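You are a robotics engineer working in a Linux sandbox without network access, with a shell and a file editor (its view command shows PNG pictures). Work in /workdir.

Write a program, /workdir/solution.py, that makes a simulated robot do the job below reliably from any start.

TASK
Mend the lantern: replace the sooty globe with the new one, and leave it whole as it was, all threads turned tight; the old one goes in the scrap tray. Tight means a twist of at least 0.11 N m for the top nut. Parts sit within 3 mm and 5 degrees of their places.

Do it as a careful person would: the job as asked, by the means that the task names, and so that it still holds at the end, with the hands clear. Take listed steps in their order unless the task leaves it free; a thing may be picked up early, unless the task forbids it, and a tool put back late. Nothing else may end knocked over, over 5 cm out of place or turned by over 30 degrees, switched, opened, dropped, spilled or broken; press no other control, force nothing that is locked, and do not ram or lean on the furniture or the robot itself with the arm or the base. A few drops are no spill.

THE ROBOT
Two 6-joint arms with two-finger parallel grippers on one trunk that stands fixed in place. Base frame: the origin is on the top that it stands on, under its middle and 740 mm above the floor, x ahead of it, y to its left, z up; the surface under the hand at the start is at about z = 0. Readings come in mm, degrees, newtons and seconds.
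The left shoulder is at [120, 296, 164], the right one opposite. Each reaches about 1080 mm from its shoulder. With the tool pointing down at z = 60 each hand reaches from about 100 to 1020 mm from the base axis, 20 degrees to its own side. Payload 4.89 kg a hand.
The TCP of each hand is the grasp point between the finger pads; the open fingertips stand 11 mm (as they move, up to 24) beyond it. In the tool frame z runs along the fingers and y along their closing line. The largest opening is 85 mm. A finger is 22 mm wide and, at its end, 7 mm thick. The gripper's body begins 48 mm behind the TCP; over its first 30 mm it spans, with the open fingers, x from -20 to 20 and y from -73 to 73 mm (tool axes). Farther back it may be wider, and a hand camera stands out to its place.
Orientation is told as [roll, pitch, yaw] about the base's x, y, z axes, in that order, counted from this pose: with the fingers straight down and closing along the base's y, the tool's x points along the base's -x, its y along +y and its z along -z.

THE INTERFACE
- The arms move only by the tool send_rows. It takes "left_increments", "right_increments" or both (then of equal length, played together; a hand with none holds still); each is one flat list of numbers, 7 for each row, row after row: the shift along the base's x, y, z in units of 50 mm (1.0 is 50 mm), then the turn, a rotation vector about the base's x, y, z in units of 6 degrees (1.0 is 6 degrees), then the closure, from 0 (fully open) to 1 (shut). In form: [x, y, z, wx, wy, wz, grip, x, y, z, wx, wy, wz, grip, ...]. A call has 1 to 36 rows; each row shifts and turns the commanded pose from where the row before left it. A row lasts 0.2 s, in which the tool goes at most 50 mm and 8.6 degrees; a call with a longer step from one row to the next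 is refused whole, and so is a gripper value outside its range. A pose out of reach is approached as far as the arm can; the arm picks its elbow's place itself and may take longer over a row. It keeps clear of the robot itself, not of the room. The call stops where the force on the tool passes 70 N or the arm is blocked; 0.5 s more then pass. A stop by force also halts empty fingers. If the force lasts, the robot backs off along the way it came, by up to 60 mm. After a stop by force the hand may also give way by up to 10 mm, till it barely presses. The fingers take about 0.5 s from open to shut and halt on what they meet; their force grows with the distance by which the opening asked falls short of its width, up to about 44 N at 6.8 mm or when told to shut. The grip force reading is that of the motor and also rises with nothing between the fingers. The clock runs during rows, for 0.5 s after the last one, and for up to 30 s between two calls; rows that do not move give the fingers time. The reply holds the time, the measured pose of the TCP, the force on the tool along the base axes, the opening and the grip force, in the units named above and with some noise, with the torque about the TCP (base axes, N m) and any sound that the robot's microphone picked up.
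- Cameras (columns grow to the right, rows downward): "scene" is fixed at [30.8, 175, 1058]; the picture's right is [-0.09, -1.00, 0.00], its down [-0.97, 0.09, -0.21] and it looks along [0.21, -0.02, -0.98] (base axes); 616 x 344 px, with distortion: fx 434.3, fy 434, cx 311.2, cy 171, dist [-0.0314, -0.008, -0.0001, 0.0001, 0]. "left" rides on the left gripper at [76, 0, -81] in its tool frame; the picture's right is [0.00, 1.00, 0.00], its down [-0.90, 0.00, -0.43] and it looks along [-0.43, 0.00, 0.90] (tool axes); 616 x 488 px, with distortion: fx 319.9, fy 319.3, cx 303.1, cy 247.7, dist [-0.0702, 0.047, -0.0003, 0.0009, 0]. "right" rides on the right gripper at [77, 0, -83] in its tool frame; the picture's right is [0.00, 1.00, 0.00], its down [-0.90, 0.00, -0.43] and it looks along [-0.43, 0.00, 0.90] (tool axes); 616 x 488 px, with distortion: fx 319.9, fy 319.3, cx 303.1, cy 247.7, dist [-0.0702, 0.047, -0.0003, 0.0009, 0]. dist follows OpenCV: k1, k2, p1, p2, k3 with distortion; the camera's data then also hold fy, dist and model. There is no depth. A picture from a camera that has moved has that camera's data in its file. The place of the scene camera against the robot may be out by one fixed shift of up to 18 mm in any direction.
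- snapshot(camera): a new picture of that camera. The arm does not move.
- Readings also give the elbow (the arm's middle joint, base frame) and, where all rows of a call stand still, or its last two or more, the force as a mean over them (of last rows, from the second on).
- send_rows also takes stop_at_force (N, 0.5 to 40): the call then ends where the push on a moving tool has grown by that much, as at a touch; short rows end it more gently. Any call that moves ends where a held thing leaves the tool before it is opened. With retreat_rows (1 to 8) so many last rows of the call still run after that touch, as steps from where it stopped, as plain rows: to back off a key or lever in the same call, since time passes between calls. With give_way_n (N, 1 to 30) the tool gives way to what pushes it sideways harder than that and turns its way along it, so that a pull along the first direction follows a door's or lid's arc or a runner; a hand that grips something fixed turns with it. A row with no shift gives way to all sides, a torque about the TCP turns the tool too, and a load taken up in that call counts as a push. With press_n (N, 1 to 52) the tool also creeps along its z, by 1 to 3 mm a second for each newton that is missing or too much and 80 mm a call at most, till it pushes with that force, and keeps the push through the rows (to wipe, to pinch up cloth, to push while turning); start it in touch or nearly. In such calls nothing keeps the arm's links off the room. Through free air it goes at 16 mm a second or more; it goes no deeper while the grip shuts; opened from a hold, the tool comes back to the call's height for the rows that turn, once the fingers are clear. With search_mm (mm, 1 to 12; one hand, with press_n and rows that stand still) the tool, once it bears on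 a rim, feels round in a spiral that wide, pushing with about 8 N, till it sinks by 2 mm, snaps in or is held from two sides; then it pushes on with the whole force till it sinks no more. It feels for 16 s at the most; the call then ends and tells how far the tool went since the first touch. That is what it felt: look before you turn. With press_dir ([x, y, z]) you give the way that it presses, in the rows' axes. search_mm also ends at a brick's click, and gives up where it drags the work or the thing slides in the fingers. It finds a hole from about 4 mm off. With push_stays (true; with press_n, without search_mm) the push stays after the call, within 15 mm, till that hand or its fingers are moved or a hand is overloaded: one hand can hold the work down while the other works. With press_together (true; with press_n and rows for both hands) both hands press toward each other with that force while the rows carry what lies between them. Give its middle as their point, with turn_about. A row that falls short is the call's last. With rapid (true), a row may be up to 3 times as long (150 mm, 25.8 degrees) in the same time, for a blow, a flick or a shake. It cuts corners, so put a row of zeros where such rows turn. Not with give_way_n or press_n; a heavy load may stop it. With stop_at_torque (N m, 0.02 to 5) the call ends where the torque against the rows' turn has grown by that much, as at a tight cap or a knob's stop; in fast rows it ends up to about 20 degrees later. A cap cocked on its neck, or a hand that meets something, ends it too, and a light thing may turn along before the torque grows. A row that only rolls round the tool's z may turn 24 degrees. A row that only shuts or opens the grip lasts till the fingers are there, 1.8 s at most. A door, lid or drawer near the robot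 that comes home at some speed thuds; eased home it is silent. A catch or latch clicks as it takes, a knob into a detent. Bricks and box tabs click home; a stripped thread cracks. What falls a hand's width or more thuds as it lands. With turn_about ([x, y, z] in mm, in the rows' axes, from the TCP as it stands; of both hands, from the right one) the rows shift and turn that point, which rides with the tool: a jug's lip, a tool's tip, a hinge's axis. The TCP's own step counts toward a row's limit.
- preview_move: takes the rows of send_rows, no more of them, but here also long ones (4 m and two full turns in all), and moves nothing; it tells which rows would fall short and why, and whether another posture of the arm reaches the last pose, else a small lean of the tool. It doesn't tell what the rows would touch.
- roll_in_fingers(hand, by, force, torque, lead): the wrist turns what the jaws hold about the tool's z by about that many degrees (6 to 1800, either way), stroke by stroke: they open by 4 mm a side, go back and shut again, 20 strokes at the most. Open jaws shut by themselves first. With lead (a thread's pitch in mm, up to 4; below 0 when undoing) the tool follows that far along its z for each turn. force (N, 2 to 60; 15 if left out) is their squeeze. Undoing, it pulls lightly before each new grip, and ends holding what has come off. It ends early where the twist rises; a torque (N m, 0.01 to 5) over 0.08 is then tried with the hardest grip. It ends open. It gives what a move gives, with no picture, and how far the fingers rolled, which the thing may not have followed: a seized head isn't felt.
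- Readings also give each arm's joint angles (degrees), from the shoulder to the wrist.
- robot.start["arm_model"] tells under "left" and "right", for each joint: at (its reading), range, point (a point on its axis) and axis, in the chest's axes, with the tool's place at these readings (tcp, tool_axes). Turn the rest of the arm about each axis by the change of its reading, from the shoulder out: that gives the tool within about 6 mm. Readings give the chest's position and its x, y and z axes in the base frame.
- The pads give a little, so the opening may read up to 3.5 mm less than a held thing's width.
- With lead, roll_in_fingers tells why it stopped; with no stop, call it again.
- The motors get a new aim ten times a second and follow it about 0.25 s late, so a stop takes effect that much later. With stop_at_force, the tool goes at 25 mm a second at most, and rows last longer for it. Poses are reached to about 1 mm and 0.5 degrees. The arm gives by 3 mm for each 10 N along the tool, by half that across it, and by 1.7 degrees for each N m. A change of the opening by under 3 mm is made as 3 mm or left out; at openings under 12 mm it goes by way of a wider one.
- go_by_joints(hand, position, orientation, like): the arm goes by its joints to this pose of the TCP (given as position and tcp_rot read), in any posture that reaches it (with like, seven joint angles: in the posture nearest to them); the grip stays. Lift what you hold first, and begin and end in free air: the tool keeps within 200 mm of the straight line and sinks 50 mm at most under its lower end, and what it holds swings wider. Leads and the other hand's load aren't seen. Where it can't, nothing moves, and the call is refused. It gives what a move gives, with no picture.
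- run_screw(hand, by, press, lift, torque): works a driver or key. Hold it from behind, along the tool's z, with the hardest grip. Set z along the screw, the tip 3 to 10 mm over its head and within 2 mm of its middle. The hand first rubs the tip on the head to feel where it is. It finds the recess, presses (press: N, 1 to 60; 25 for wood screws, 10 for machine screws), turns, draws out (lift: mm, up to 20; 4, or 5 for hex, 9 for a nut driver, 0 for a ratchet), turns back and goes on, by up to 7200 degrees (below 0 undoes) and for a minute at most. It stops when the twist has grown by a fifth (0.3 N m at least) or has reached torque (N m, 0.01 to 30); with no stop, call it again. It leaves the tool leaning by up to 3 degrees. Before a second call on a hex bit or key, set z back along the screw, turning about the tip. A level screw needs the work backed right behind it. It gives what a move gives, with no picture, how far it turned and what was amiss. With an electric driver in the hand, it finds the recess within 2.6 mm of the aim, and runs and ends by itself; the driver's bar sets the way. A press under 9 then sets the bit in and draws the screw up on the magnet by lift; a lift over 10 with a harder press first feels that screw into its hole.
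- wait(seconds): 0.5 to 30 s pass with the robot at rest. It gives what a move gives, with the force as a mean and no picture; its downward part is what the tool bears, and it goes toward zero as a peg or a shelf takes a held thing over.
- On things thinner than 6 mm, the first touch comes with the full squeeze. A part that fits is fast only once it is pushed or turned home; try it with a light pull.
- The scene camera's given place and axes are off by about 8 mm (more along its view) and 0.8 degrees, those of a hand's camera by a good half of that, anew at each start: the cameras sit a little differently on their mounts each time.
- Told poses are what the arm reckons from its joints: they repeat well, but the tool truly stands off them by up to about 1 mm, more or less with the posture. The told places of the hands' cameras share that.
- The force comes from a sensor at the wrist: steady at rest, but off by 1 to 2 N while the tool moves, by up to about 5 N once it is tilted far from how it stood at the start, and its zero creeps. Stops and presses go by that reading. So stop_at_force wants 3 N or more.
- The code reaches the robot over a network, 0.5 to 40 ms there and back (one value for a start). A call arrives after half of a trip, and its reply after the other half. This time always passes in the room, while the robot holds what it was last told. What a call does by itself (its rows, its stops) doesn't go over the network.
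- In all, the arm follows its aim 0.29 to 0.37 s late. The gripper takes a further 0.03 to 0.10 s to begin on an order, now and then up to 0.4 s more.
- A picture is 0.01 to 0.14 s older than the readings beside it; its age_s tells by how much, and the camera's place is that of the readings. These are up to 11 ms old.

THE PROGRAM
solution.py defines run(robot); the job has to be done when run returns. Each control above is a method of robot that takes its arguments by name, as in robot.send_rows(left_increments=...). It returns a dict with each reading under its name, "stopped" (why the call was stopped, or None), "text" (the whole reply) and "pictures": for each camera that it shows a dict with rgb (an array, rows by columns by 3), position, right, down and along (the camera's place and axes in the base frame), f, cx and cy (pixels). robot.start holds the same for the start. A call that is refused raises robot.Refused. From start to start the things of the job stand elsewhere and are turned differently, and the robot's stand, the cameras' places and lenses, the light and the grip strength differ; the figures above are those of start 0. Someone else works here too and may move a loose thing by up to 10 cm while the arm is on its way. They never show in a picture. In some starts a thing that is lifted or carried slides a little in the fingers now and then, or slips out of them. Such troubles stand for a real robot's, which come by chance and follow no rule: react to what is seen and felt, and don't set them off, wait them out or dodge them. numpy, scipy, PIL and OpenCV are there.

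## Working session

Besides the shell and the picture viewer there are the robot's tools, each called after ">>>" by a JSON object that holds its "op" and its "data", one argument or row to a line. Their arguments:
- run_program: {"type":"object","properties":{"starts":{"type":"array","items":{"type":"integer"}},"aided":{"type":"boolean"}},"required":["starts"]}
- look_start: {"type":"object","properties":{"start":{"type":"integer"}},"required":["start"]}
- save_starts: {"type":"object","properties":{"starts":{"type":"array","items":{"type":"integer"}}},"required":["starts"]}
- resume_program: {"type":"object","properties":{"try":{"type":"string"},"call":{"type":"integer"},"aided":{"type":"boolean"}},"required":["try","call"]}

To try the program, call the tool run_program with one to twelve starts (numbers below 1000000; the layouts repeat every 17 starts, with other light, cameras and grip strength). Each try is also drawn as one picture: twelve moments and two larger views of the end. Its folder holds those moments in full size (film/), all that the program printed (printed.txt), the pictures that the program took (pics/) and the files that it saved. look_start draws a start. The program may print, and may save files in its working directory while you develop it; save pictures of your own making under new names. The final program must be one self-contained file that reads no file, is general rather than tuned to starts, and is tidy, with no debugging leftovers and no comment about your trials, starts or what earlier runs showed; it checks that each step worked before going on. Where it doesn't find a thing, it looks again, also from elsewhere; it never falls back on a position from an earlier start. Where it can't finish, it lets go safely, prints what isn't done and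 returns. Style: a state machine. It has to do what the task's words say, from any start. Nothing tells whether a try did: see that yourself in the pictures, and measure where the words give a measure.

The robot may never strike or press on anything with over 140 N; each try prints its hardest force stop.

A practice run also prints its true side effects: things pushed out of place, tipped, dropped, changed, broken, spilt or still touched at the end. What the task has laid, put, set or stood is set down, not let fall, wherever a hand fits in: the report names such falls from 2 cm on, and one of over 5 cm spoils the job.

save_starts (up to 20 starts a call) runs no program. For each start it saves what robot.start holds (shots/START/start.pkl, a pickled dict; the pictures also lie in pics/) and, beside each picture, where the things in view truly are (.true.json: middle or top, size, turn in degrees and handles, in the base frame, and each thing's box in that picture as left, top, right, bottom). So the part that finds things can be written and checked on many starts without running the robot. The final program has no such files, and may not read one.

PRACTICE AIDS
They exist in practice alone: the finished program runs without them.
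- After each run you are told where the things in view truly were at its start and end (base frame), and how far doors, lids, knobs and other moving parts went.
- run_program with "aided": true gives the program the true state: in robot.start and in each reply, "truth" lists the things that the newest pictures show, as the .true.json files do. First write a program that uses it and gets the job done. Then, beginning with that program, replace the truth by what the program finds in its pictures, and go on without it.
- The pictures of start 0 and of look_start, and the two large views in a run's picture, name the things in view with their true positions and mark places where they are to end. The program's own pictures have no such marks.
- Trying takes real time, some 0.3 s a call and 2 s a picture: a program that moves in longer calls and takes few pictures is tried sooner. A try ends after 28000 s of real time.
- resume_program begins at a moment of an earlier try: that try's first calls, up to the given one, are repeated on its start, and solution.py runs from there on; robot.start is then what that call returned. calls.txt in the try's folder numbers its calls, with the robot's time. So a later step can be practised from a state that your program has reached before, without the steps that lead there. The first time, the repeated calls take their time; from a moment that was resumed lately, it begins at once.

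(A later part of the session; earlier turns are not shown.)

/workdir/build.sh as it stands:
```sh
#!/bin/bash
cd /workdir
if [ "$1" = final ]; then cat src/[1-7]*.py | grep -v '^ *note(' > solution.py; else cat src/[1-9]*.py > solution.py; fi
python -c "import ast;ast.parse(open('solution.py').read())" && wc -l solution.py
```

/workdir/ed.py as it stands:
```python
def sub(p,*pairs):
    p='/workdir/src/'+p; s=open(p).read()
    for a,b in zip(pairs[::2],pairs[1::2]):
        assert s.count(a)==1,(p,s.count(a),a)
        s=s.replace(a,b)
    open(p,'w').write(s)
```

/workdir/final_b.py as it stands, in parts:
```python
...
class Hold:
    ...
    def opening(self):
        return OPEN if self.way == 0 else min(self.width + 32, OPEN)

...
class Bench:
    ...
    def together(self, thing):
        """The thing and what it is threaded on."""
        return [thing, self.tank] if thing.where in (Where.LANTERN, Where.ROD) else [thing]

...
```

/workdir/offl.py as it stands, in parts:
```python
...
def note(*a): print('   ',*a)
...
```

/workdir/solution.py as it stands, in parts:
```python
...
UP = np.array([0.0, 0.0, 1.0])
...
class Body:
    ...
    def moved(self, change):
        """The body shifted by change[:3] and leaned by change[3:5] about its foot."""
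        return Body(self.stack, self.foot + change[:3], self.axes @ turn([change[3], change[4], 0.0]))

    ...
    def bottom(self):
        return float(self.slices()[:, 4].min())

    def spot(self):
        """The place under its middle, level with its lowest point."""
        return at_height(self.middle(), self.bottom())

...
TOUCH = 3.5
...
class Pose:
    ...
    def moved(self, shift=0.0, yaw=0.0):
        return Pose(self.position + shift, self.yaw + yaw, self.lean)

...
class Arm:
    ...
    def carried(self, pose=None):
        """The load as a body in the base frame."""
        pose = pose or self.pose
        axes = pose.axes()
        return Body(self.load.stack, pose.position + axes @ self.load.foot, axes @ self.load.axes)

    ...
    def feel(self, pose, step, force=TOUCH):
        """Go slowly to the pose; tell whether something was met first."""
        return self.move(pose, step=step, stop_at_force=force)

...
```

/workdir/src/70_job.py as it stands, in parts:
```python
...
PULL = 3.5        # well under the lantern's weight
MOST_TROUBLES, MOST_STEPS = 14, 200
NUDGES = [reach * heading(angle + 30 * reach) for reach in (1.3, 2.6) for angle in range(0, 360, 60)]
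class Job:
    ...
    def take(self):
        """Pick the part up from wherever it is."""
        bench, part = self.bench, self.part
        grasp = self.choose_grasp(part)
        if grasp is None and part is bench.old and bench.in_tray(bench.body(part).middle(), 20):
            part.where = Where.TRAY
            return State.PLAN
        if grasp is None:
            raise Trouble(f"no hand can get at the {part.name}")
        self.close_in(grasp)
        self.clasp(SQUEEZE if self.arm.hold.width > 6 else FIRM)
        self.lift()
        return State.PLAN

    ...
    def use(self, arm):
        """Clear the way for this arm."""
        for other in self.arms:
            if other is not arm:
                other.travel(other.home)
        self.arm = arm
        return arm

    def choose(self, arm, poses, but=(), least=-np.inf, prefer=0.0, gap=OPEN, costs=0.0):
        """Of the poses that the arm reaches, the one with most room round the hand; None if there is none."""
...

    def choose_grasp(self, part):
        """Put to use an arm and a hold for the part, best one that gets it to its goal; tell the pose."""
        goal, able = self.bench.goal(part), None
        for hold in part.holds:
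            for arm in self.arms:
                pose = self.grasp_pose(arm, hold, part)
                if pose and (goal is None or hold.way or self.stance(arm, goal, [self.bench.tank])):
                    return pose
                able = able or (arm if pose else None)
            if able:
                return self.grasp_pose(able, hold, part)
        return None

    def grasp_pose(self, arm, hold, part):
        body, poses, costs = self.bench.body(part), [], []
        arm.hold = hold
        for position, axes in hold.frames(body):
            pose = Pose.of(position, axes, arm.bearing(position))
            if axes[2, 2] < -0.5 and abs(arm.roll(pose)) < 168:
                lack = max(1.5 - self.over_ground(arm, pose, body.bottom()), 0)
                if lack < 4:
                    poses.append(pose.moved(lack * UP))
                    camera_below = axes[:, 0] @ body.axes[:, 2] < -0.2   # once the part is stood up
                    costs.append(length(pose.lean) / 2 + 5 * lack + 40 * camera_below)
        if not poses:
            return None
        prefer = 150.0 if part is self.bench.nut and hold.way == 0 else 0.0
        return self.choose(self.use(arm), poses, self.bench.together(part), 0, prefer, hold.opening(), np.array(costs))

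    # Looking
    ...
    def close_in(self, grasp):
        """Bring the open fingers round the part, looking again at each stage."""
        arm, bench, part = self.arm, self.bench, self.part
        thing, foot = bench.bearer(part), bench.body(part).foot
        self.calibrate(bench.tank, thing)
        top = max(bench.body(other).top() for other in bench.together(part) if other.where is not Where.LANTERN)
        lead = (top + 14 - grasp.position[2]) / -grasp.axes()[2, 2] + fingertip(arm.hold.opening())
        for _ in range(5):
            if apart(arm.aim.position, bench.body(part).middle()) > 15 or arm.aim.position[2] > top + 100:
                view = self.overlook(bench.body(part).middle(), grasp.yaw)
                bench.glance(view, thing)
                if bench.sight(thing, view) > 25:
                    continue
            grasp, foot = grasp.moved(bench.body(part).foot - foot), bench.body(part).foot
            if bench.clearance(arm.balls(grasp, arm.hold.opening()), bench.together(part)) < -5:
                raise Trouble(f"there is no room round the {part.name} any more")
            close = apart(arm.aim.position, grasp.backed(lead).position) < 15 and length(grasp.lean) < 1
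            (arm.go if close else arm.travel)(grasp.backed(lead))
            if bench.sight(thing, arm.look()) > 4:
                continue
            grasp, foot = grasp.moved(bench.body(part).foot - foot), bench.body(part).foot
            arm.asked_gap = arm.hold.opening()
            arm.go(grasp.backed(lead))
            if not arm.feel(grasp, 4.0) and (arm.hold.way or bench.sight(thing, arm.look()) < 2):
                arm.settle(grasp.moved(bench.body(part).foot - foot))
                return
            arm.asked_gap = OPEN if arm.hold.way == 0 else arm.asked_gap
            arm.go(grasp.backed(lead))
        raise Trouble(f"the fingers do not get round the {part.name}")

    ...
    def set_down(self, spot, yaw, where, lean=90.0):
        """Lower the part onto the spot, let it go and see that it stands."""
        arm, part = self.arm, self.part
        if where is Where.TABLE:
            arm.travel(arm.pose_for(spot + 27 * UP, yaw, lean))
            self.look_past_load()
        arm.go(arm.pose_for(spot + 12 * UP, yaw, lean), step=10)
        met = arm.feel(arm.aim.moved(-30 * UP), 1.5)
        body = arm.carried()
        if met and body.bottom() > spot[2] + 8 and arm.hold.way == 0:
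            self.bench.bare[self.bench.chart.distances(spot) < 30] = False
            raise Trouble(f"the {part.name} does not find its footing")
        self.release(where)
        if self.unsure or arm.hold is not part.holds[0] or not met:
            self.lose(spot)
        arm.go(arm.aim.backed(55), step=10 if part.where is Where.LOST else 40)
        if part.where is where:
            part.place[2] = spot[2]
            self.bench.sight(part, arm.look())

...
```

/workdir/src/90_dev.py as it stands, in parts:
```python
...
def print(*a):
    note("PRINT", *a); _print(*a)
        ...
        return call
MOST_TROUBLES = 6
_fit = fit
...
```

View /workdir/pics/end.png

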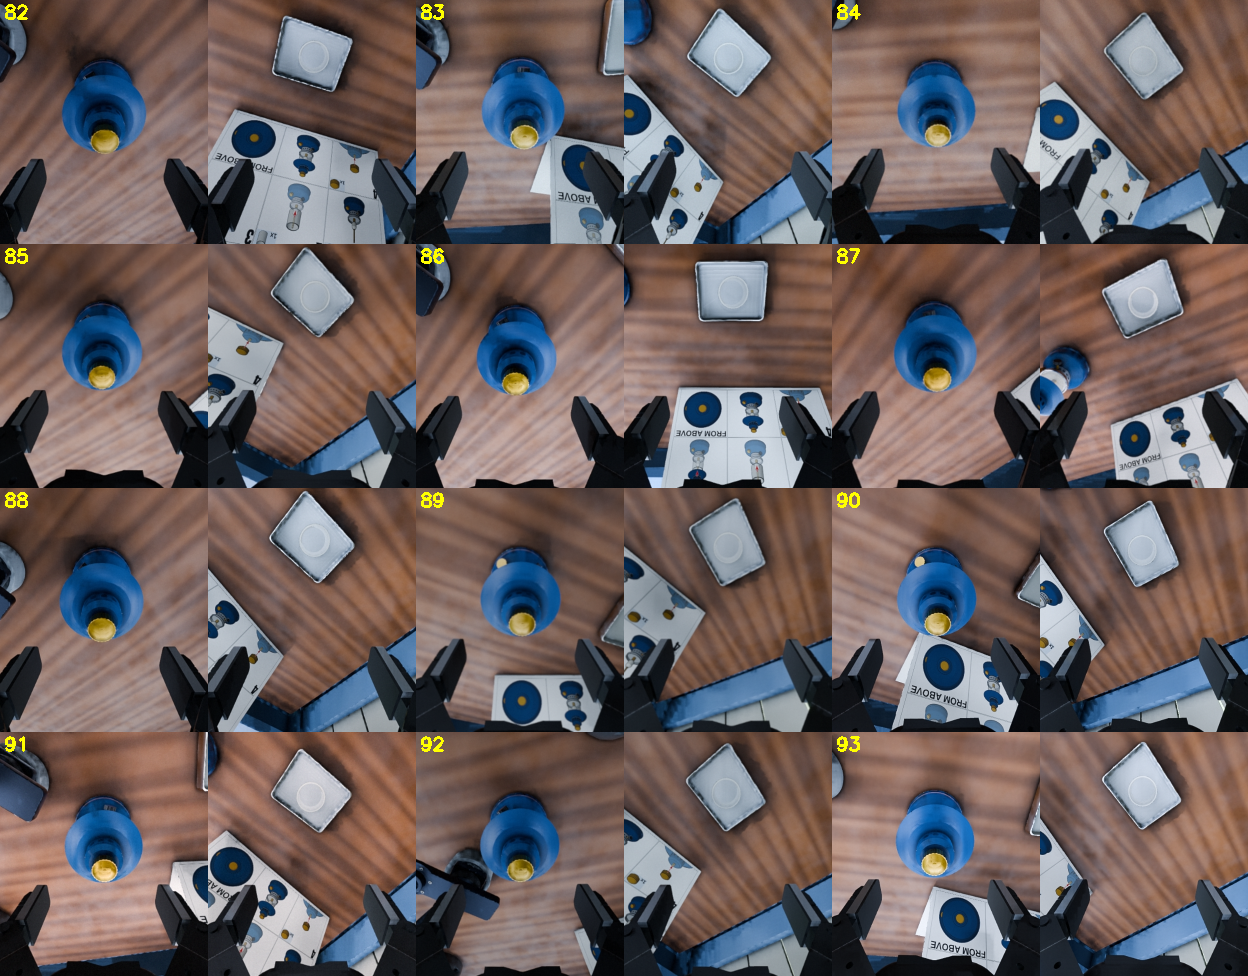

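View /workdir/runs/045_start90/film.png

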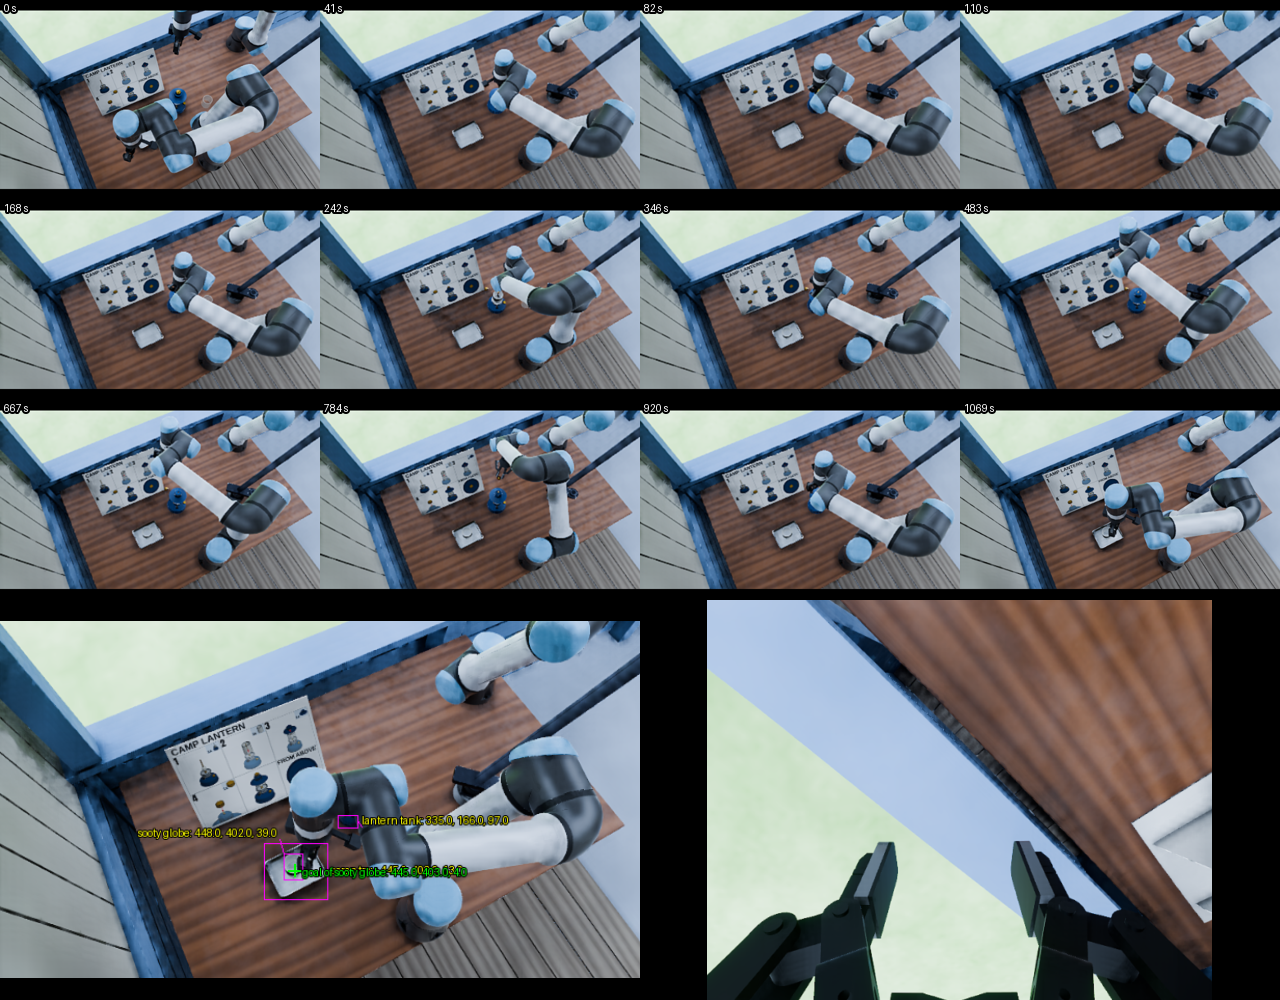

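```bash
cd /workdir && cut -c1-110 runs/045_start90/calls.txt | awk 'NR>225 && NR<300' | awk '{printf "%s | ", $0; if (NR%3==0) print ""}' | cut -c1-260 | head -30; ls runs/045_start90/pics | grep png | tr '\n' ' ' | sed 's/.png//g; s/_left/l/g; s/_right/r/g'
```

```text
226 373.2 s send_rows | 227 373.2 s snapshot | 228 381.6 s send_rows | 
229 381.7 s preview_move | 230 381.7 s preview_move | 231 381.7 s preview_move | 
232 385.0 s send_rows | 233 385.0 s snapshot | 234 386.6 s preview_move | 
235 388.3 s send_rows | 236 389.4 s send_rows | 237 389.4 s snapshot | 
238 391.5 s send_rows | 239 391.5 s snapshot | 240 394.6 s send_rows | 
241 394.6 s snapshot | 242 402.0 s send_rows | 243 403.7 s send_rows | 
244 404.9 s send_rows | 245 404.9 s preview_move | 246 407.0 s send_rows | 
247 407.1 s snapshot | 248 409.2 s send_rows | 249 409.2 s preview_move | 
250 412.2 s send_rows | 251 412.3 s snapshot | 252 412.3 s preview_move | 
253 414.8 s send_rows | 254 414.8 s snapshot | 255 416.7 s send_rows | 
256 416.7 s preview_move | 257 420.0 s send_rows | 258 420.0 s snapshot | 
259 428.3 s send_rows | 260 428.3 s preview_move | 261 428.4 s preview_move | 
262 428.4 s preview_move | 263 431.7 s send_rows | 264 431.7 s snapshot | 
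265 433.4 s preview_move | 266 435.1 s send_rows | 267 436.1 s send_rows | 
268 436.2 s snapshot | 269 438.3 s send_rows | 270 438.3 s snapshot | 
271 441.4 s send_rows | 272 441.4 s snapshot | 273 448.9 s send_rows | 
274 449.0 s preview_move | 275 451.0 s send_rows | 276 451.1 s snapshot | 
277 453.2 s send_rows | 278 453.2 s preview_move | 279 456.3 s send_rows | 
280 456.3 s snapshot | 281 456.3 s preview_move | 282 458.8 s send_rows | 
283 458.8 s snapshot | 284 460.7 s send_rows | 285 460.7 s preview_move | 
286 464.0 s send_rows | 287 464.0 s snapshot | 288 469.9 s send_rows | 
289 470.0 s preview_move | 290 470.0 s preview_move | 291 470.0 s preview_move | 
292 473.3 s send_rows | 293 473.3 s snapshot | 294 474.9 s preview_move | 
295 477.0 s send_rows | 296 478.1 s send_rows | 297 478.1 s snapshot | 
298 480.2 s send_rows | 299 480.2 s snapshot | 
000l 000r 000_scene 005r 010l 013l 018r 027l 032l 034l 037l 040l 043l 098l 107r 111l 115l 119r 126l 130l 132l 135l 139l 141l 145l 151l 155l 160l 166l 169l 172l 178l 182l 187l 194l 196l 199l 205l 210l 216l 222l 225l 228l 232l 236l 243l 250r 255l 258l 262r 269l 273l 275l 277l 284r 288l 291l 295r 302l 306l 308l 310l 314r 319l 322l 326r 332l 336l 338l 341l 347r 352l 355l 360r 366l 370l 372l 374l 379r 383l 386l 390r 396l 401l 403l 405l 411r 415l 418l 423r 429l 433l 435l 437l 444r 448l 451l 455r 461l 465l 468l 470l 477r 481r 483r 485r 490r 492r 500r 504r 516l 520l 522l 524l 529l 537l 541l 552l 556l 558l 560l 564l 571l 574l 585l 589l 591l 593l 598l 601l 606l 610l 613l 628l 632l 670l 673l 695l 697l 698l 704l 
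```

```bash
cd /workdir && cat mm.py | head -20; python mm.py 045_start90:243,258,269,273,275,277,477,481,490,500,504,520
```

```text
import sys,glob
from PIL import Image, ImageDraw
ims=[]
for a in sys.argv[1:]:
    run,ns=a.split(':')
    for n in ns.split(','):
        p=[f for f in glob.glob(f'runs/{run}/pics/{int(n):03d}_*.png')][0]
        im=Image.open(p).convert('RGB').resize((400,317)); ImageDraw.Draw(im).text((4,4),f'{run[-2:]} {n}',fill='yellow'); ims.append(im)
M=Image.new('RGB',(1600,317*((len(ims)+3)//4)))
for i,im in enumerate(ims): M.paste(im,(400*(i%4),317*(i//4)))
M.save('pics/m.png')
```

View /workdir/pics/m.png

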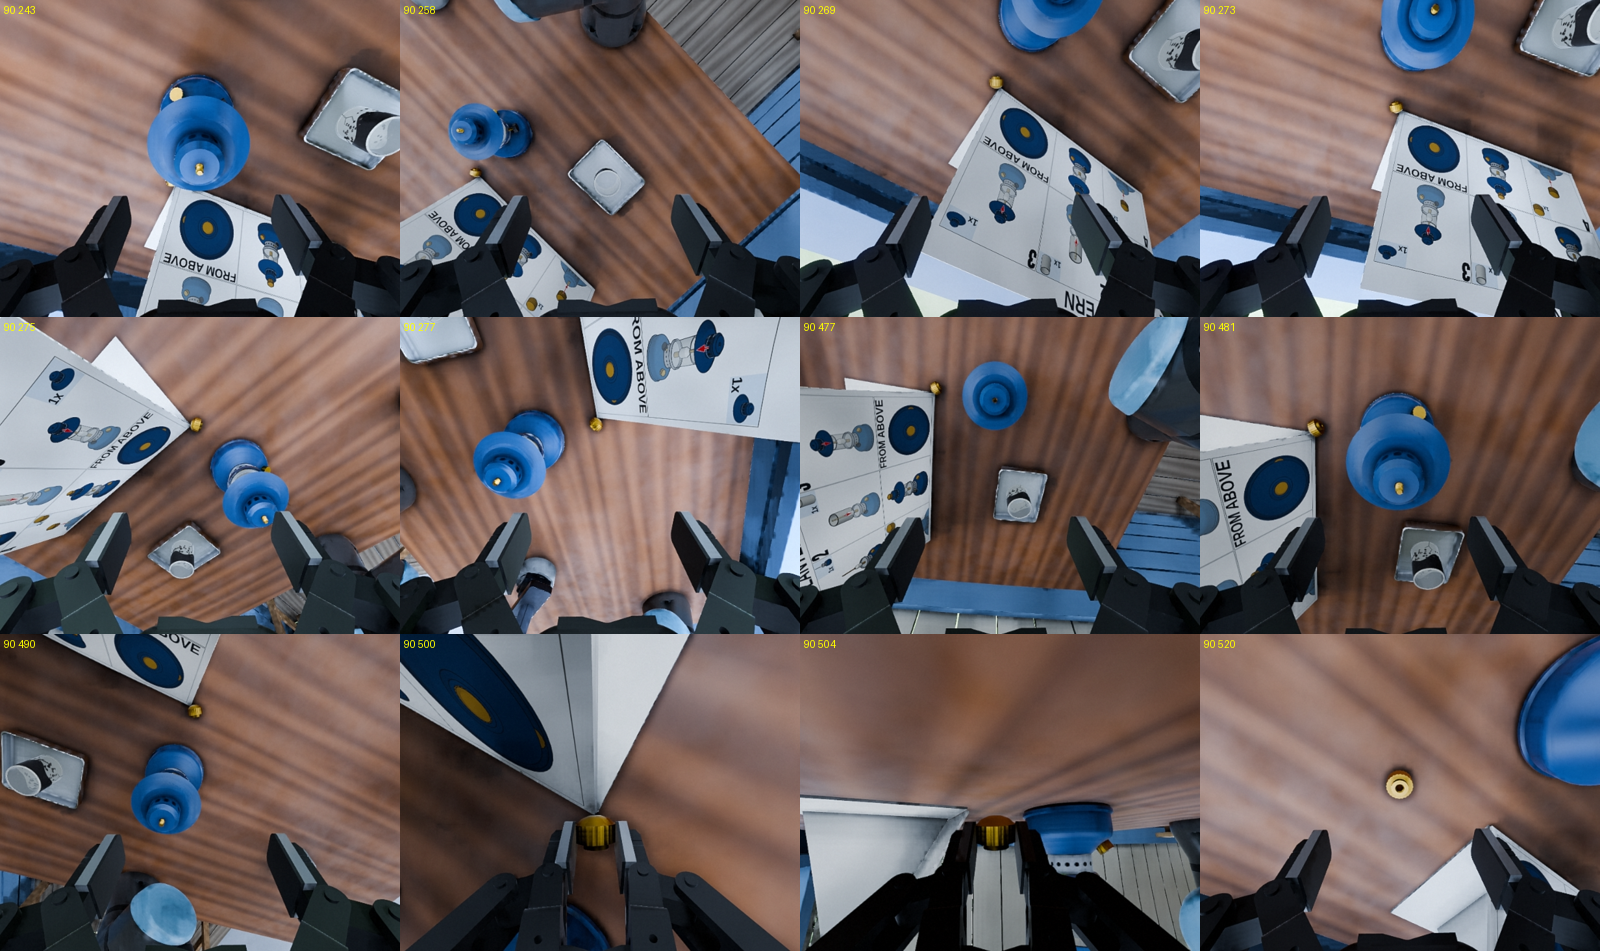

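```bash
cd /workdir && python - <<'EOF'
from ed import sub
sub('70_job.py', '''        grasp = self.choose_grasp(part)
''', '''        grasp = self.choose_grasp(part, 0) or self.choose_grasp(part, -SPARE)
''', '''    def choose_grasp(self, part):
''', '''    def choose_grasp(self, part, least):
''', '''pose = self.grasp_pose(arm, hold, part)''', '''pose = self.grasp_pose(arm, hold, part, least)''',
'''return self.grasp_pose(able, hold, part)''', '''return self.grasp_pose(able, hold, part, least)''',
'''    def grasp_pose(self, arm, hold, part):''', '''    def grasp_pose(self, arm, hold, part, least):''',
'''        return self.choose(self.use(arm), poses, self.bench.together(part), 0, prefer, hold.opening(), np.array(costs))
''', '''        but = self.bench.together(part)
        return self.choose(self.use(arm), poses, but, least, prefer, hold.opening(), np.array(costs))
''',
'''bench.together(part)) < -5:''', '''bench.together(part)) < -SPARE - 2:''',
'''MOST_TROUBLES, MOST_STEPS''', '''SPARE = 5.0       # the balls and columns stand at least so far out from what they cover
MOST_TROUBLES, MOST_STEPS''')
EOF
sed -i 's/^MOST_TROUBLES = 6/MOST_TROUBLES = 10/' src/90_dev.py; ./build.sh
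```

```text
1838 solution.py
```

>>> {"op": "run_program", "data": {
  "starts": [90,94,95,96,97,98,99,100,101,102,103,104],
  "aided": true
}}

```text
start 90: the program ran to its end; ended at 525 s after 299 calls; force stops 0; side effects: none; picture: runs/046_start90/film.png
truly, at the start (base frame, mm): lantern tank middle [337.0, 168.0, 97.0], turned -169.0 degrees; new globe middle [164.0, 102.0, 35.0], turned -106.0 degrees; lantern hood middle [337.0, 168.0, 165.0], turned -169.0 degrees; top nut middle [337.0, 168.0, 194.0], turned -169.0 degrees; sooty globe middle [337.0, 168.0, 119.0], turned -169.0 degrees; scrap tray top [445.0, 403.0, 4.0], turned -135.0 degrees; scrap tray middle [445.0, 403.0, 13.0], turned -135.0 degrees
truly, at the end (base frame, mm): lantern tank middle [338.0, 167.0, 97.0], turned -168.0 degrees; sooty globe middle [448.0, 400.0, 39.0], turned -164.0 degrees; scrap tray top [445.0, 403.0, 4.0], turned -135.0 degrees; scrap tray middle [445.0, 403.0, 13.0], turned -135.0 degrees
The lantern is mended.
300 calls 934 s

start 94: the program ran to its end; ended at 818 s after 495 calls; force stops 0; side effects: none; picture: runs/046_start94/film.png
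truly, at the start (base frame, mm): lantern tank middle [230.0, 111.0, 97.0], turned -146.0 degrees; new globe middle [103.0, 162.0, 35.0], turned 62.0 degrees; lantern hood middle [230.0, 111.0, 165.0], turned -146.0 degrees; top nut middle [230.0, 111.0, 194.0], turned -146.0 degrees; scrap tray top [445.0, 403.0, 4.0], turned -135.0 degrees; lantern leaflet middle [713.0, 234.0, 133.0], turned -135.0 degrees
truly, at the end (base frame, mm): lantern tank middle [229.0, 109.0, 97.0], turned -143.0 degrees; lantern hood middle [229.0, 109.0, 164.0], turned -139.0 degrees; top nut middle [229.0, 109.0, 194.0], turned 9.0 degrees; sooty globe middle [450.0, 404.0, 39.0], turned -111.0 degrees; scrap tray top [445.0, 403.0, 4.0], turned -135.0 degrees; scrap tray middle [445.0, 403.0, 13.0], turned -135.0 degrees
park: the part has slipped out of the left hand
park: the part has slipped out of the left hand
take: the part has slipped out of the left hand
The lantern is mended.
496 calls 1241 s

start 95: the program ran to its end; ended at 532 s after 300 calls; force stops 0; side effects: none; picture: runs/046_start95/film.png
truly, at the start (base frame, mm): lantern tank middle [131.0, -15.0, 97.0], turned -95.0 degrees; new globe middle [199.0, -178.0, 35.0], turned -23.0 degrees; lantern hood middle [131.0, -15.0, 165.0], turned -95.0 degrees; top nut middle [131.0, -15.0, 194.0], turned -95.0 degrees; sooty globe middle [131.0, -15.0, 119.0], turned -95.0 degrees; scrap tray top [191.0, 146.0, 4.0], turned 7.0 degrees
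truly, at the end (base frame, mm): lantern tank middle [129.0, -16.0, 97.0], turned -97.0 degrees; new globe middle [129.0, -17.0, 119.0], turned -91.0 degrees; lantern hood middle [129.0, -16.0, 164.0], turned -107.0 degrees; top nut middle [129.0, -16.0, 194.0], turned 150.0 degrees; sooty globe middle [191.0, 146.0, 39.0], turned -39.0 degrees; scrap tray top [191.0, 146.0, 4.0], turned 7.0 degrees; lantern leaflet middle [517.0, 388.0, 133.0], turned -100.0 degrees
The lantern is mended.
301 calls 936 s

start 96: the program ran to its end; ended at 488 s after 284 calls; force stops 0; side effects: none; picture: runs/046_start96/film.png
truly, at the start (base frame, mm): lantern tank middle [273.0, 1.0, 97.0], turned -154.0 degrees; new globe middle [102.0, 90.0, 35.0], turned 52.0 degrees; lantern hood middle [273.0, 1.0, 165.0], turned -154.0 degrees; top nut middle [273.0, 1.0, 194.0], turned -154.0 degrees; sooty globe middle [273.0, 1.0, 119.0], turned -154.0 degrees; scrap tray top [375.0, 332.0, 4.0], turned -135.0 degrees; scrap tray middle [375.0, 332.0, 13.0], turned -135.0 degrees; lantern leaflet middle [650.0, 211.0, 133.0], turned -149.0 degrees
truly, at the end (base frame, mm): lantern tank middle [273.0, 1.0, 97.0], turned -154.0 degrees; lantern hood middle [273.0, 1.0, 164.0], turned -152.0 degrees; top nut middle [273.0, 1.0, 194.0], turned 91.0 degrees; sooty globe middle [378.0, 336.0, 39.0], turned -114.0 degrees; scrap tray top [375.0, 332.0, 4.0], turned -135.0 degrees; scrap tray middle [375.0, 332.0, 13.0], turned -135.0 degrees
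The lantern is mended.
285 calls 856 s

start 97: the program ran to its end; ended at 604 s after 362 calls; force stops 0; side effects: none; picture: runs/046_start97/film.png
truly, at the start (base frame, mm): lantern tank middle [206.0, 155.0, 97.0], turned -168.0 degrees; new globe middle [181.0, -94.0, 35.0], turned 16.0 degrees; lantern hood middle [206.0, 155.0, 165.0], turned -168.0 degrees; top nut middle [206.0, 155.0, 194.0], turned -168.0 degrees; scrap tray top [445.0, 403.0, 4.0], turned -135.0 degrees; scrap tray middle [445.0, 403.0, 13.0], turned -135.0 degrees; lantern leaflet middle [668.0, 264.0, 133.0], turned -139.0 degrees
truly, at the end (base frame, mm): lantern tank middle [204.0, 153.0, 97.0], turned -168.0 degrees; lantern hood middle [204.0, 153.0, 164.0], turned -172.0 degrees; top nut middle [204.0, 153.0, 194.0], turned 180.0 degrees; sooty globe middle [446.0, 401.0, 39.0], turned -148.0 degrees; scrap tray top [445.0, 403.0, 4.0], turned -135.0 degrees; scrap tray middle [445.0, 403.0, 13.0], turned -135.0 degrees
park: the part has slipped out of the left hand
take: the left hand falls short
The lantern is mended.
363 calls 1004 s

start 98: the program ran to its end; ended at 482 s after 288 calls; force stops 0; side effects: none; picture: runs/046_start98/film.png
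truly, at the start (base frame, mm): lantern tank middle [287.0, 135.0, 97.0], turned -73.0 degrees; new globe middle [49.0, 114.0, 35.0], turned -126.0 degrees; lantern hood middle [287.0, 135.0, 165.0], turned -73.0 degrees; top nut middle [287.0, 135.0, 194.0], turned -73.0 degrees; sooty globe middle [287.0, 135.0, 119.0], turned -73.0 degrees; scrap tray top [445.0, 403.0, 4.0], turned -135.0 degrees; scrap tray middle [445.0, 403.0, 13.0], turned -135.0 degrees; lantern leaflet middle [679.0, 149.0, 133.0], turned -134.0 degrees
truly, at the end (base frame, mm): lantern tank middle [289.0, 138.0, 97.0], turned -75.0 degrees; lantern hood middle [289.0, 138.0, 164.0], turned -74.0 degrees; top nut middle [289.0, 138.0, 194.0], turned -100.0 degrees; sooty globe middle [447.0, 401.0, 39.0], turned -54.0 degrees; scrap tray top [445.0, 403.0, 4.0], turned -135.0 degrees; scrap tray middle [445.0, 403.0, 13.0], turned -135.0 degrees
The lantern is mended.
289 calls 867 s

start 99: the program ran to its end; ended at 529 s after 298 calls; force stops 0; side effects: none; picture: runs/046_start99/film.png
truly, at the start (base frame, mm): lantern tank middle [207.0, 47.0, 97.0], turned -109.0 degrees; new globe middle [295.0, -127.0, 35.0], turned 3.0 degrees; lantern hood middle [207.0, 47.0, 165.0], turned -109.0 degrees; top nut middle [207.0, 47.0, 194.0], turned -109.0 degrees; sooty globe middle [207.0, 47.0, 119.0], turned -109.0 degrees; scrap tray top [280.0, 350.0, 4.0], turned -90.0 degrees; lantern leaflet middle [562.0, 404.0, 133.0], turned -91.0 degrees
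truly, at the end (base frame, mm): lantern tank middle [206.0, 47.0, 97.0], turned -109.0 degrees; new globe middle [206.0, 48.0, 119.0], turned 13.0 degrees; lantern hood middle [206.0, 47.0, 164.0], turned -108.0 degrees; top nut middle [206.0, 47.0, 194.0], turned 151.0 degrees; sooty globe middle [277.0, 353.0, 39.0], turned -86.0 degrees; scrap tray top [280.0, 350.0, 4.0], turned -90.0 degrees; lantern leaflet middle [562.0, 404.0, 133.0], turned -91.0 degrees; scrap tray middle [280.0, 350.0, 13.0], turned -90.0 degrees
The lantern is mended.
299 calls 919 s

start 100: the program ran to its end; ended at 545 s after 303 calls; force stops 0; side effects: none; picture: runs/046_start100/film.png
truly, at the start (base frame, mm): lantern tank middle [193.0, 47.0, 97.0], turned -146.0 degrees; new globe middle [73.0, -87.0, 35.0], turned 46.0 degrees; lantern hood middle [193.0, 47.0, 165.0], turned -146.0 degrees; top nut middle [193.0, 47.0, 194.0], turned -146.0 degrees; sooty globe middle [193.0, 47.0, 119.0], turned -146.0 degrees; scrap tray top [304.0, 262.0, 4.0], turned -135.0 degrees; lantern leaflet middle [547.0, 22.0, 133.0], turned -152.0 degrees
truly, at the end (base frame, mm): lantern tank middle [194.0, 49.0, 97.0], turned -145.0 degrees; new globe middle [195.0, 48.0, 119.0], turned 43.0 degrees; lantern hood middle [194.0, 49.0, 164.0], turned -145.0 degrees; top nut middle [194.0, 49.0, 194.0], turned 77.0 degrees; sooty globe middle [303.0, 261.0, 39.0], turned -122.0 degrees; scrap tray top [304.0, 262.0, 4.0], turned -135.0 degrees; scrap tray middle [304.0, 262.0, 13.0], turned -135.0 degrees
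The lantern is mended.
304 calls 957 s

start 101: the program ran to its end; ended at 692 s after 443 calls; force stops 0; side effects: none; picture: runs/046_start101/film.png
truly, at the start (base frame, mm): lantern tank middle [249.0, -3.0, 97.0], turned -67.0 degrees; new globe middle [140.0, -173.0, 35.0], turned -132.0 degrees; lantern hood middle [249.0, -3.0, 165.0], turned -67.0 degrees; top nut middle [249.0, -3.0, 194.0], turned -67.0 degrees; sooty globe middle [249.0, -3.0, 119.0], turned -67.0 degrees; scrap tray top [375.0, 332.0, 4.0], turned -135.0 degrees; lantern leaflet middle [670.0, 185.0, 133.0], turned -137.0 degrees
truly, at the end (base frame, mm): lantern tank middle [248.0, -3.0, 97.0], turned -67.0 degrees; new globe middle [247.0, -3.0, 119.0], turned -128.0 degrees; lantern hood middle [248.0, -3.0, 164.0], turned -95.0 degrees; top nut middle [248.0, -3.0, 194.0], turned -120.0 degrees; sooty globe middle [375.0, 334.0, 39.0], turned -42.0 degrees; scrap tray top [375.0, 332.0, 4.0], turned -135.0 degrees; scrap tray middle [375.0, 332.0, 13.0], turned -135.0 degrees
park: the top nut does not find its footing
park: the top nut does not find its footing
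thread: the part has slipped out of the left hand
take: the top nut is not as it was
The lantern is mended.
444 calls 1130 s

start 102: the program ran to its end; ended at 496 s after 290 calls; force stops 0; side effects: none; picture: runs/046_start102/film.png
truly, at the start (base frame, mm): lantern tank middle [203.0, 116.0, 97.0], turned -94.0 degrees; new globe middle [294.0, -84.0, 35.0], turned -116.0 degrees; lantern hood middle [203.0, 116.0, 165.0], turned -94.0 degrees; top nut middle [203.0, 116.0, 194.0], turned -94.0 degrees; scrap tray top [280.0, 450.0, 4.0], turned -90.0 degrees; lantern leaflet middle [562.0, 295.0, 133.0], turned -74.0 degrees
truly, at the end (base frame, mm): lantern tank middle [206.0, 119.0, 97.0], turned -95.0 degrees; lantern hood middle [206.0, 120.0, 164.0], turned -88.0 degrees; top nut middle [206.0, 119.0, 194.0], turned 179.0 degrees; sooty globe middle [276.0, 449.0, 39.0], turned -63.0 degrees; scrap tray top [280.0, 450.0, 4.0], turned -90.0 degrees; lantern leaflet middle [562.0, 295.0, 133.0], turned -74.0 degrees; scrap tray middle [280.0, 450.0, 13.0], turned -90.0 degrees
The lantern is mended.
291 calls 856 s

start 103: the program ran to its end; ended at 569 s after 337 calls; force stops 0; side effects: none; picture: runs/046_start103/film.png
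truly, at the start (base frame, mm): lantern tank middle [205.0, 12.0, 97.0], turned -112.0 degrees; new globe middle [341.0, -254.0, 35.0], turned -153.0 degrees; lantern hood middle [205.0, 12.0, 165.0], turned -112.0 degrees; top nut middle [205.0, 12.0, 194.0], turned -112.0 degrees; sooty globe middle [205.0, 12.0, 119.0], turned -112.0 degrees; scrap tray top [230.0, 300.0, 4.0], turned -90.0 degrees; lantern leaflet middle [582.0, 356.0, 133.0], turned -91.0 degrees
truly, at the end (base frame, mm): lantern tank middle [202.0, 13.0, 97.0], turned -110.0 degrees; new globe middle [202.0, 12.0, 119.0], turned -146.0 degrees; lantern hood middle [203.0, 13.0, 164.0], turned -140.0 degrees; top nut middle [202.0, 13.0, 194.0], turned -122.0 degrees; sooty globe middle [229.0, 300.0, 39.0], turned -88.0 degrees; scrap tray top [230.0, 300.0, 4.0], turned -90.0 degrees; lantern leaflet middle [582.0, 356.0, 133.0], turned -91.0 degrees; scrap tray middle [230.0, 300.0, 13.0], turned -90.0 degrees
park: the part has slipped out of the left hand
The lantern is mended.
338 calls 960 s

start 104: the program ran to its end; ended at 561 s after 328 calls; force stops 0; side effects: none; picture: runs/046_start104/film.png
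truly, at the start (base frame, mm): lantern tank middle [299.0, -58.0, 97.0], turned -126.0 degrees; new globe middle [228.0, -249.0, 35.0], turned 33.0 degrees; lantern hood middle [299.0, -58.0, 165.0], turned -126.0 degrees; top nut middle [299.0, -58.0, 194.0], turned -126.0 degrees; sooty globe middle [299.0, -58.0, 119.0], turned -126.0 degrees; scrap tray top [230.0, 200.0, 4.0], turned -90.0 degrees; lantern leaflet middle [629.0, 155.0, 133.0], turned -89.0 degrees
truly, at the end (base frame, mm): lantern tank middle [297.0, -60.0, 97.0], turned -123.0 degrees; new globe middle [297.0, -60.0, 119.0], turned 40.0 degrees; lantern hood middle [297.0, -60.0, 164.0], turned -124.0 degrees; top nut middle [297.0, -60.0, 194.0], turned 173.0 degrees; sooty globe middle [230.0, 198.0, 39.0], turned -100.0 degrees; scrap tray top [230.0, 200.0, 4.0], turned -90.0 degrees
The lantern is mended.
329 calls 962 s
```

```bash
cd /workdir && for s in 101 97; do echo "== $s"; python lg.py 046_start$s 0 9999 190 | grep -v "choose\|\* follow" | grep -B4 PRINT | head -26; done 2>/dev/null
```

```text
== 101
 * look_past_load v1 1 12 [ 300.32 -170.31 25.31] d [ 0.1 -0.06 7.57] lean [-0.09 0.22] sup 0.54
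 * look_past_load v1 1 12 [ 300.31 -170.3 25.2 ] d [ 0.09 -0.04 15.46] lean [-0.08 0.22] sup 0.51
79 163.3 park/set_down/go l x3 [301.6,-170.1,36.1] [0.2,0.1,94.3] F[-0.9,-0.3,0.0] T-0.01 g24.4/17.7
80 164.5 park/set_down/feel l x22 {saf: 3.5} [301.5,-170.1,36.1] [0.2,0.1,94.3] F[-0.5,0.1,0.2] T-0.01 g24.4/17.6 STOP 3 force on
 * PRINT park: the top nut does not find its footing
--
 * look_past_load v1 1 12 [269.55 164.84 13.93] d [ 0.09 0.08 -5.57] lean [-0.16 0.29] sup 0.28
 * look_past_load v1 1 12 [269.55 164.86 13.89] d [0.08 0.1 2.39] lean [-0.17 0.29] sup 0.30
85 173.6 park/set_down/go l x3 [270.5,165.1,36.6] [0.3,0.0,123.2] F[-0.3,-0.4,-0.1] T0.0 g24.4/17.6
86 174.7 park/set_down/feel l x22 {saf: 3.5} [270.5,165.3,35.7] [0.3,0.0,123.2] F[-0.6,0.5,-0.6] T0.0 g24.4/17.7 STOP 3 force on
 * PRINT park: the top nut does not find its footing
--
 * look_past_load v1 1 12 [361.04 96.47 12.58] d [0.06 0.16 0.58] lean [-0.02 0. ] sup 0.45
 * look_past_load v1 1 12 [361.05 96.48 12.56] d [0.07 0.17 8.56] lean [-0.02 0. ] sup 0.47
 * look_past_load v1 1 12 [361.08 96.48 12.48] d [ 0.09 0.17 16.48] lean [-0.02 0.01] sup 0.53
269 408.8 thread/line_up/tr l x32 [336.1,68.6,146.8] [-0.3,0.2,13.9] F[-0.8,-0.6,-0.1] T0.0 g19.3/0.0 STOP 10 held thing
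 * PRINT thread: the part has slipped out of the left hand
--
305 take../overlook/tr l x10 [323.8,23.4,319.7] [0.1,-0.2,-105.0] F[-0.9,0.6,0.0] T0.0 g85.1/0.0
306 take..overlook SNAP 
307 459.6 take/close_in/tr l x11 [338.5,75.8,44.5] [0.0,0.0,-105.1] F[-1.8,0.0,0.2] T-0.01 g85.1/0.0
308 take..close_in SNAP nut[392,79,10]y-137t0
 * PRINT take: the top nut is not as it was
--
441 690.2 inspect/overlook/tr l x14 [430.6,342.5,319.8] [0.2,0.0,9.3] F[-1.1,-0.9,0.1] T-0.01 g85.1/0.0
442 inspect..overlook SNAP 
== 97
 * look_past_load v1 1 12 [204.55 154.04 199.19] d [-0.14 -0.11 -0.01] lean [ 0.03 -0.01] sup 0.58
 * look_past_load v1 1 12 [204.55 154.05 199.14] d [-0.14 -0.1 7.94] lean [ 0.03 -0.01] sup 0.58
 * look_past_load v1 1 12 [204.71 154.18 183.97] d [0.02 0.03 0.77] lean [-0.01 -0. ] sup 0.22
73 156.9 park/set_down/tr l x16 [370.8,95.6,52.9] [-0.5,0.2,120.9] F[0.1,0.5,-0.2] T0.0 g19.0/0.0 STOP 16 held thing
 * PRINT park: the part has slipped out of the left hand
--
162 take../overlook/tr l x6 [159.9,-190.7,319.9] [-0.1,0.1,-59.8] F[0.8,0.2,-0.2] T-0.01 g85.3/0.1
163 take..overlook SNAP 
164 take/close_in/overlook/can_reach PREVIEW left hand would fall short: row 2 (row 2: the arm would meet the other arm; short by 18.0 mm and 0.0 degrees; no clear posture reaches the last p
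165 take../overlook/tr l x5 [143.0,-181.0,320.2] [-0.1,0.1,-59.8] F[0.7,-0.6,-0.1] T-0.01 g85.3/0.0
 * PRINT take: the left hand falls short
--
360 601.4 inspect/overlook/tr l x15 [499.8,421.6,319.1] [0.2,0.0,17.3] F[0.0,-0.9,-0.2] T-0.02 g85.3/0.1
361 inspect..overlook SNAP 
 * tray [448. 400. 0.] 0.89 48
362 603.7 inspect/tr l x7 [369.9,440.4,398.2] [0.4,-0.1,-0.4] F[0.4,-0.1,-0.2] T-0.02 g85.3/0.0
 * PRINT The lantern is mended.
```

```bash
cd /workdir && for s in 94 103; do echo "== $s"; python lg.py 046_start$s 0 9999 170 | grep -v "choose\|\* follow\|\* look_past" | grep -B3 "PRINT.*slipped" | head -16; done 2>/dev/null; for d in runs/046_*; do grep " SNAP " $d/log.txt | grep inspect | grep "new\[" | tail -1 | sed -E 's/.*(tank\[[^]]*\]).*(new\[[^]]*\])y-?[0-9]+(t[0-9]+).*(hood\[[^]]*\])y-?[0-9]+(t[0-9]+).*(nut\[[^]]*\]).*/\1 \2\3 \4\5 \6/; s/\.0//g' | cut -c1-110; done
```

```text
== 94
69 unscrew../draw_clear/feel l x3 {saf: 4.5} [230.1,110.7,226.6] [0.1,-0.1,110.7] F[-0.1,0.1,-0.8] T-0.03 g24.9/17.3
70 unscrew..past_load SNAP tank[230,109,97]y-143t0 hood[230,110,165]y-143t0 nut[230,109,211]y-122t0 soo[230,110,119]y-143t0
72 157.4 park/set_down/tr l x16 [247.7,62.6,226.9] [0.3,-0.2,107.5] F[-0.3,0.6,0.6] T-0.02 g19.2/0.1 STOP 4 held thing
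 * PRINT park: the part has slipped out of the left hand
--
239 take../draw_clear/feel l x4 {saf: 4.5} [301.0,-50.9,43.3] [16.3,-23.9,-16.5] F[0.2,1.4,-2.4] T-0.12 g25.3/17.9
240 take..past_load SNAP nut[311,-49,25]y80t90
244 393.4 park/set_down/tr l x28 [362.3,-19.8,48.0] [-0.1,64.9,-99.2] F[-1.1,-1.1,-2.9] T-0.18 g19.2/0.1 STOP 28 held thing
 * PRINT park: the part has slipped out of the left hand
--
325 516.6 take/close_in/settle l x2 [383.3,31.1,28.5] [0.2,-24.9,-98.9] F[1.2,1.4,0.8] T-0.06 g57.2/0.0
326 518.8 take/clasp/grip l x2 [383.0,31.8,28.5] [0.2,-24.9,-98.9] F[1.0,1.1,1.1] T-0.06 g24.3/17.8
327 take../draw_clear/feel l x4 {saf: 4.5} [383.0,31.7,41.4] [0.2,-24.9,-98.9] F[0.4,0.9,1.6] T-0.05 g19.6/0.7 STOP 4 held thing
 * PRINT take: the part has slipped out of the left hand
== 103
72 unscrew../draw_clear/feel l x3 {saf: 4.5} [203.8,11.4,226.0] [0.1,-0.1,96.7] F[0.1,-0.1,-0.1] T-0.01 g25.2/18.5
73 unscrew..past_load SNAP tank[204,12,97]y-111t0 hood[204,12,165]y-111t0 nut[204,12,200]y-108t0 soo[204,12,119]y-111t0
75 159.7 park/set_down/tr l x17 [229.1,2.1,253.0] [0.2,-0.1,98.7] F[-0.1,0.0,-0.4] T0.0 g19.5/0.0 STOP 3 held thing
 * PRINT park: the part has slipped out of the left hand
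tank[194, 49, 97] new[195, 48, 119]t0 hood[194, 49, 164]t0 nut[194, 49, 194]
tank[248, -3, 97] new[247, -3, 119]t0 hood[248, -3, 164]t0 nut[248, -3, 194]
tank[206, 119, 97] new[206, 119, 119]t0 hood[206, 120, 164]t0 nut[206, 119, 194]
tank[202, 13, 97] new[202, 12, 119]t0 hood[203, 13, 164]t0 nut[202, 13, 194]
tank[297, -60, 97] new[297, -60, 119]t0 hood[297, -60, 164]t0 nut[297, -60, 194]
tank[338, 167, 97] new[337, 167, 119]t0 hood[337, 166, 164]t0 nut[338, 167, 194]
tank[229, 109, 97] new[229, 109, 119]t0 hood[229, 109, 164]t0 nut[229, 109, 194]
tank[129, -16, 97] new[129, -17, 119]t0 hood[129, -16, 164]t0 nut[129, -16, 194]
tank[273, 1, 97] new[274, 0, 119]t0 hood[273, 1, 164]t0 nut[273, 1, 194]
tank[204, 153, 97] new[204, 152, 119]t0 hood[204, 153, 164]t0 nut[204, 153, 194]
tank[289, 138, 97] new[289, 138, 119]t0 hood[289, 138, 164]t0 nut[289, 138, 194]
tank[206, 47, 97] new[206, 48, 119]t0 hood[206, 47, 164]t0 nut[206, 47, 194]
```

```bash
cd /workdir && python - <<'EOF'
from ed import sub
sub('70_job.py', '''        met = arm.feel(arm.aim.moved(-30 * UP), 1.5)
        body = arm.carried()
        if met and body.bottom() > spot[2] + 8 and arm.hold.way == 0:
''', '''        lowest = arm.aim.moved(-30 * UP)
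        for _ in range(3):   # a stop well over the spot may be no more than the sensor's noise
            met = arm.feel(lowest, 1.5)
            aloft = met and arm.carried().bottom() > spot[2] + 8
            if not aloft or arm.force[2] > TOUCH:
                break
        if aloft and arm.hold.way == 0:
''')
EOF
./build.sh final; grep -c "note(" solution.py; awk 'length>120' solution.py | wc -l; grep -n -i -E "start [0-9]|trial|earlier|run [0-9]|debug|truth|open\(|pickle|TODO" solution.py; python - <<'EOF'
import ast,re
src=open('/workdir/solution.py').read(); t=ast.parse(src)
names=set()
for n in ast.walk(t):
    if isinstance(n,(ast.FunctionDef,ast.ClassDef)): names.add(n.name)
for n in t.body:
    if isinstance(n,ast.Assign):
        for x in ast.walk(n.targets[0]):
            if isinstance(x,ast.Name): names.add(x.id)
    if isinstance(n,(ast.Import,ast.ImportFrom)):
        names|={a.asname or a.name for a in n.names}
print([n for n in sorted(names) if len(re.findall(r'\b'+n+r'\b',src))<2])
EOF
sed -n 59,130p solution.py
```

```text
1779 solution.py
0
0
['__post_init__', 'inspect', 'plan', 'seek', 'tighten', 'unscrew']
# ---------------------------------------------------------------------------------------------
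# The shapes of the things

@dataclass
class Shape:
    """A turned part with its foot at the origin and its axis along z."""
    profile: list                                # (radius, height), from the foot up
    rings: list = field(default_factory=list)    # (radius, height, kind of edge)
    walls: list = field(default_factory=list)    # (radius, from height, to height, kind of edge)
    signs: list = field(default_factory=list)    # (mark, height, inner radius, outer radius, weight)

    def __post_init__(self):
        discs = [self.profile[0]]
        for a, b in zip(self.profile, self.profile[1:]):
            discs.extend(np.linspace(a, b, int(abs(b[1] - a[1]) // 3) + 2)[1:])
        self.discs = np.array(discs, float)
        self.radius, self.height = self.discs.max(axis=0)


TANK = Shape(
    profile=[(58, 4.5), (58, 6.5), (54.3, 9), (54.3, 33.5), (51, 38), (27, 55), (27, 77), (33, 81), (34.2, 90),
             (5, 90.1), (5, 97), (11, 107), (11, 124), (3, 136), (3, 192), (2, 194)],
    rings=[(58, 4.5, "blue"), (58, 6.5, "blue"), (54.3, 33.5, "blue"), (34.2, 89.8, "unblue")],
    walls=[(54.3, 10, 30, "blue"), (3, 185, 192, "gold")],
    signs=[("blue", 31, 36, 50, 1.0), ("wood", 0, 68, 80, 0.7)])
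COLLAR = Shape(profile=[point for point in TANK.profile if point[1] > 60])
GLOBE = Shape(
    profile=[(29.3, 0), (29.3, 70)],
    rings=[(27.5, 70, "rim"), (29.3, 0.9, "glass")],
    walls=[(29.3, 5, 55, "glass")],
    signs=[("ridge", 70, 26.3, 29.5, 1.0)])
SOOTY_GLOBE = Shape(profile=GLOBE.profile, rings=[(27.5, 70, "rim")], signs=GLOBE.signs)
HOOD = Shape(
    profile=[(49.8, 0), (49.8, 1), (33, 13), (20.5, 14), (20.5, 34), (16.3, 39)],
    rings=[(49.8, 0.8, "blue"), (16, 39.7, "crease"), (3.2, 39.8, "hole")],
    signs=[("blue", 4, 24, 48, 1.0), ("wood", 0, 57, 67, 0.7)])
NUT = Shape(
    profile=[(7.5, 0), (7.5, 3), (11.8, 3.1), (12.4, 5), (12.4, 15), (9, 17.7), (4, 19.6), (0, 20)],
    rings=[(12.4, 15, "gleam"), (11.8, 3.1, "gold")],
    walls=[(12.4, 5, 14, "gold")],
    signs=[("gold", 17, 0, 9, 1.0), ("wood", 0, 26, 40, 1.0)])

# The same parts as they show when they have fallen over.
FALLEN_GLOBE = Shape(
    profile=GLOBE.profile,
    rings=[(29.3, 0.9, "glass"), (29.3, 70, "glass")],
    walls=[(29.3, 4, 35, "glass"), (29.3, 39, 67, "glass")],
    signs=[("grey", 30, 0, 24, 1.0), ("wood", 0, 62, 74, 0.5)])
FALLEN_SOOTY_GLOBE = Shape(
    profile=GLOBE.profile,
    rings=[(29.3, 0.9, "grey"), (29.3, 70, "grey")],
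    walls=[(29.3, 4, 35, "grey"), (29.3, 39, 67, "grey")],
    signs=FALLEN_GLOBE.signs)
FALLEN_HOOD = Shape(
    profile=HOOD.profile,
    rings=[(49.8, 0.8, "blue"), (20.5, 34, "blue"), (16.3, 39, "blue")],
    signs=[("blue", 25, 0, 28, 1.0), ("wood", 0, 66, 78, 0.5)])
FALLEN_NUT = Shape(
    profile=NUT.profile,
    rings=[(7.5, 0, "gold"), (12.2, 3.4, "gold"), (12.4, 15, "gold"), (9, 17.7, "gold"), (4, 19.6, "gold"),
           (4, -0.1, "hole")],
    walls=NUT.walls,
    signs=[("gold", 12, 0, 8, 1.0), ("wood", 0, 26, 40, 0.5)])

RIM_WIDTH = 2.3
VALVE = (54.0, 78.0)   # radius and height within which the lantern's valve and filler cap stay
TRAY_SIZE = np.array([150.0, 120.0, 25.0])
TRAY_FLOOR = 4.0


# ---------------------------------------------------------------------------------------------
# Pictures
```

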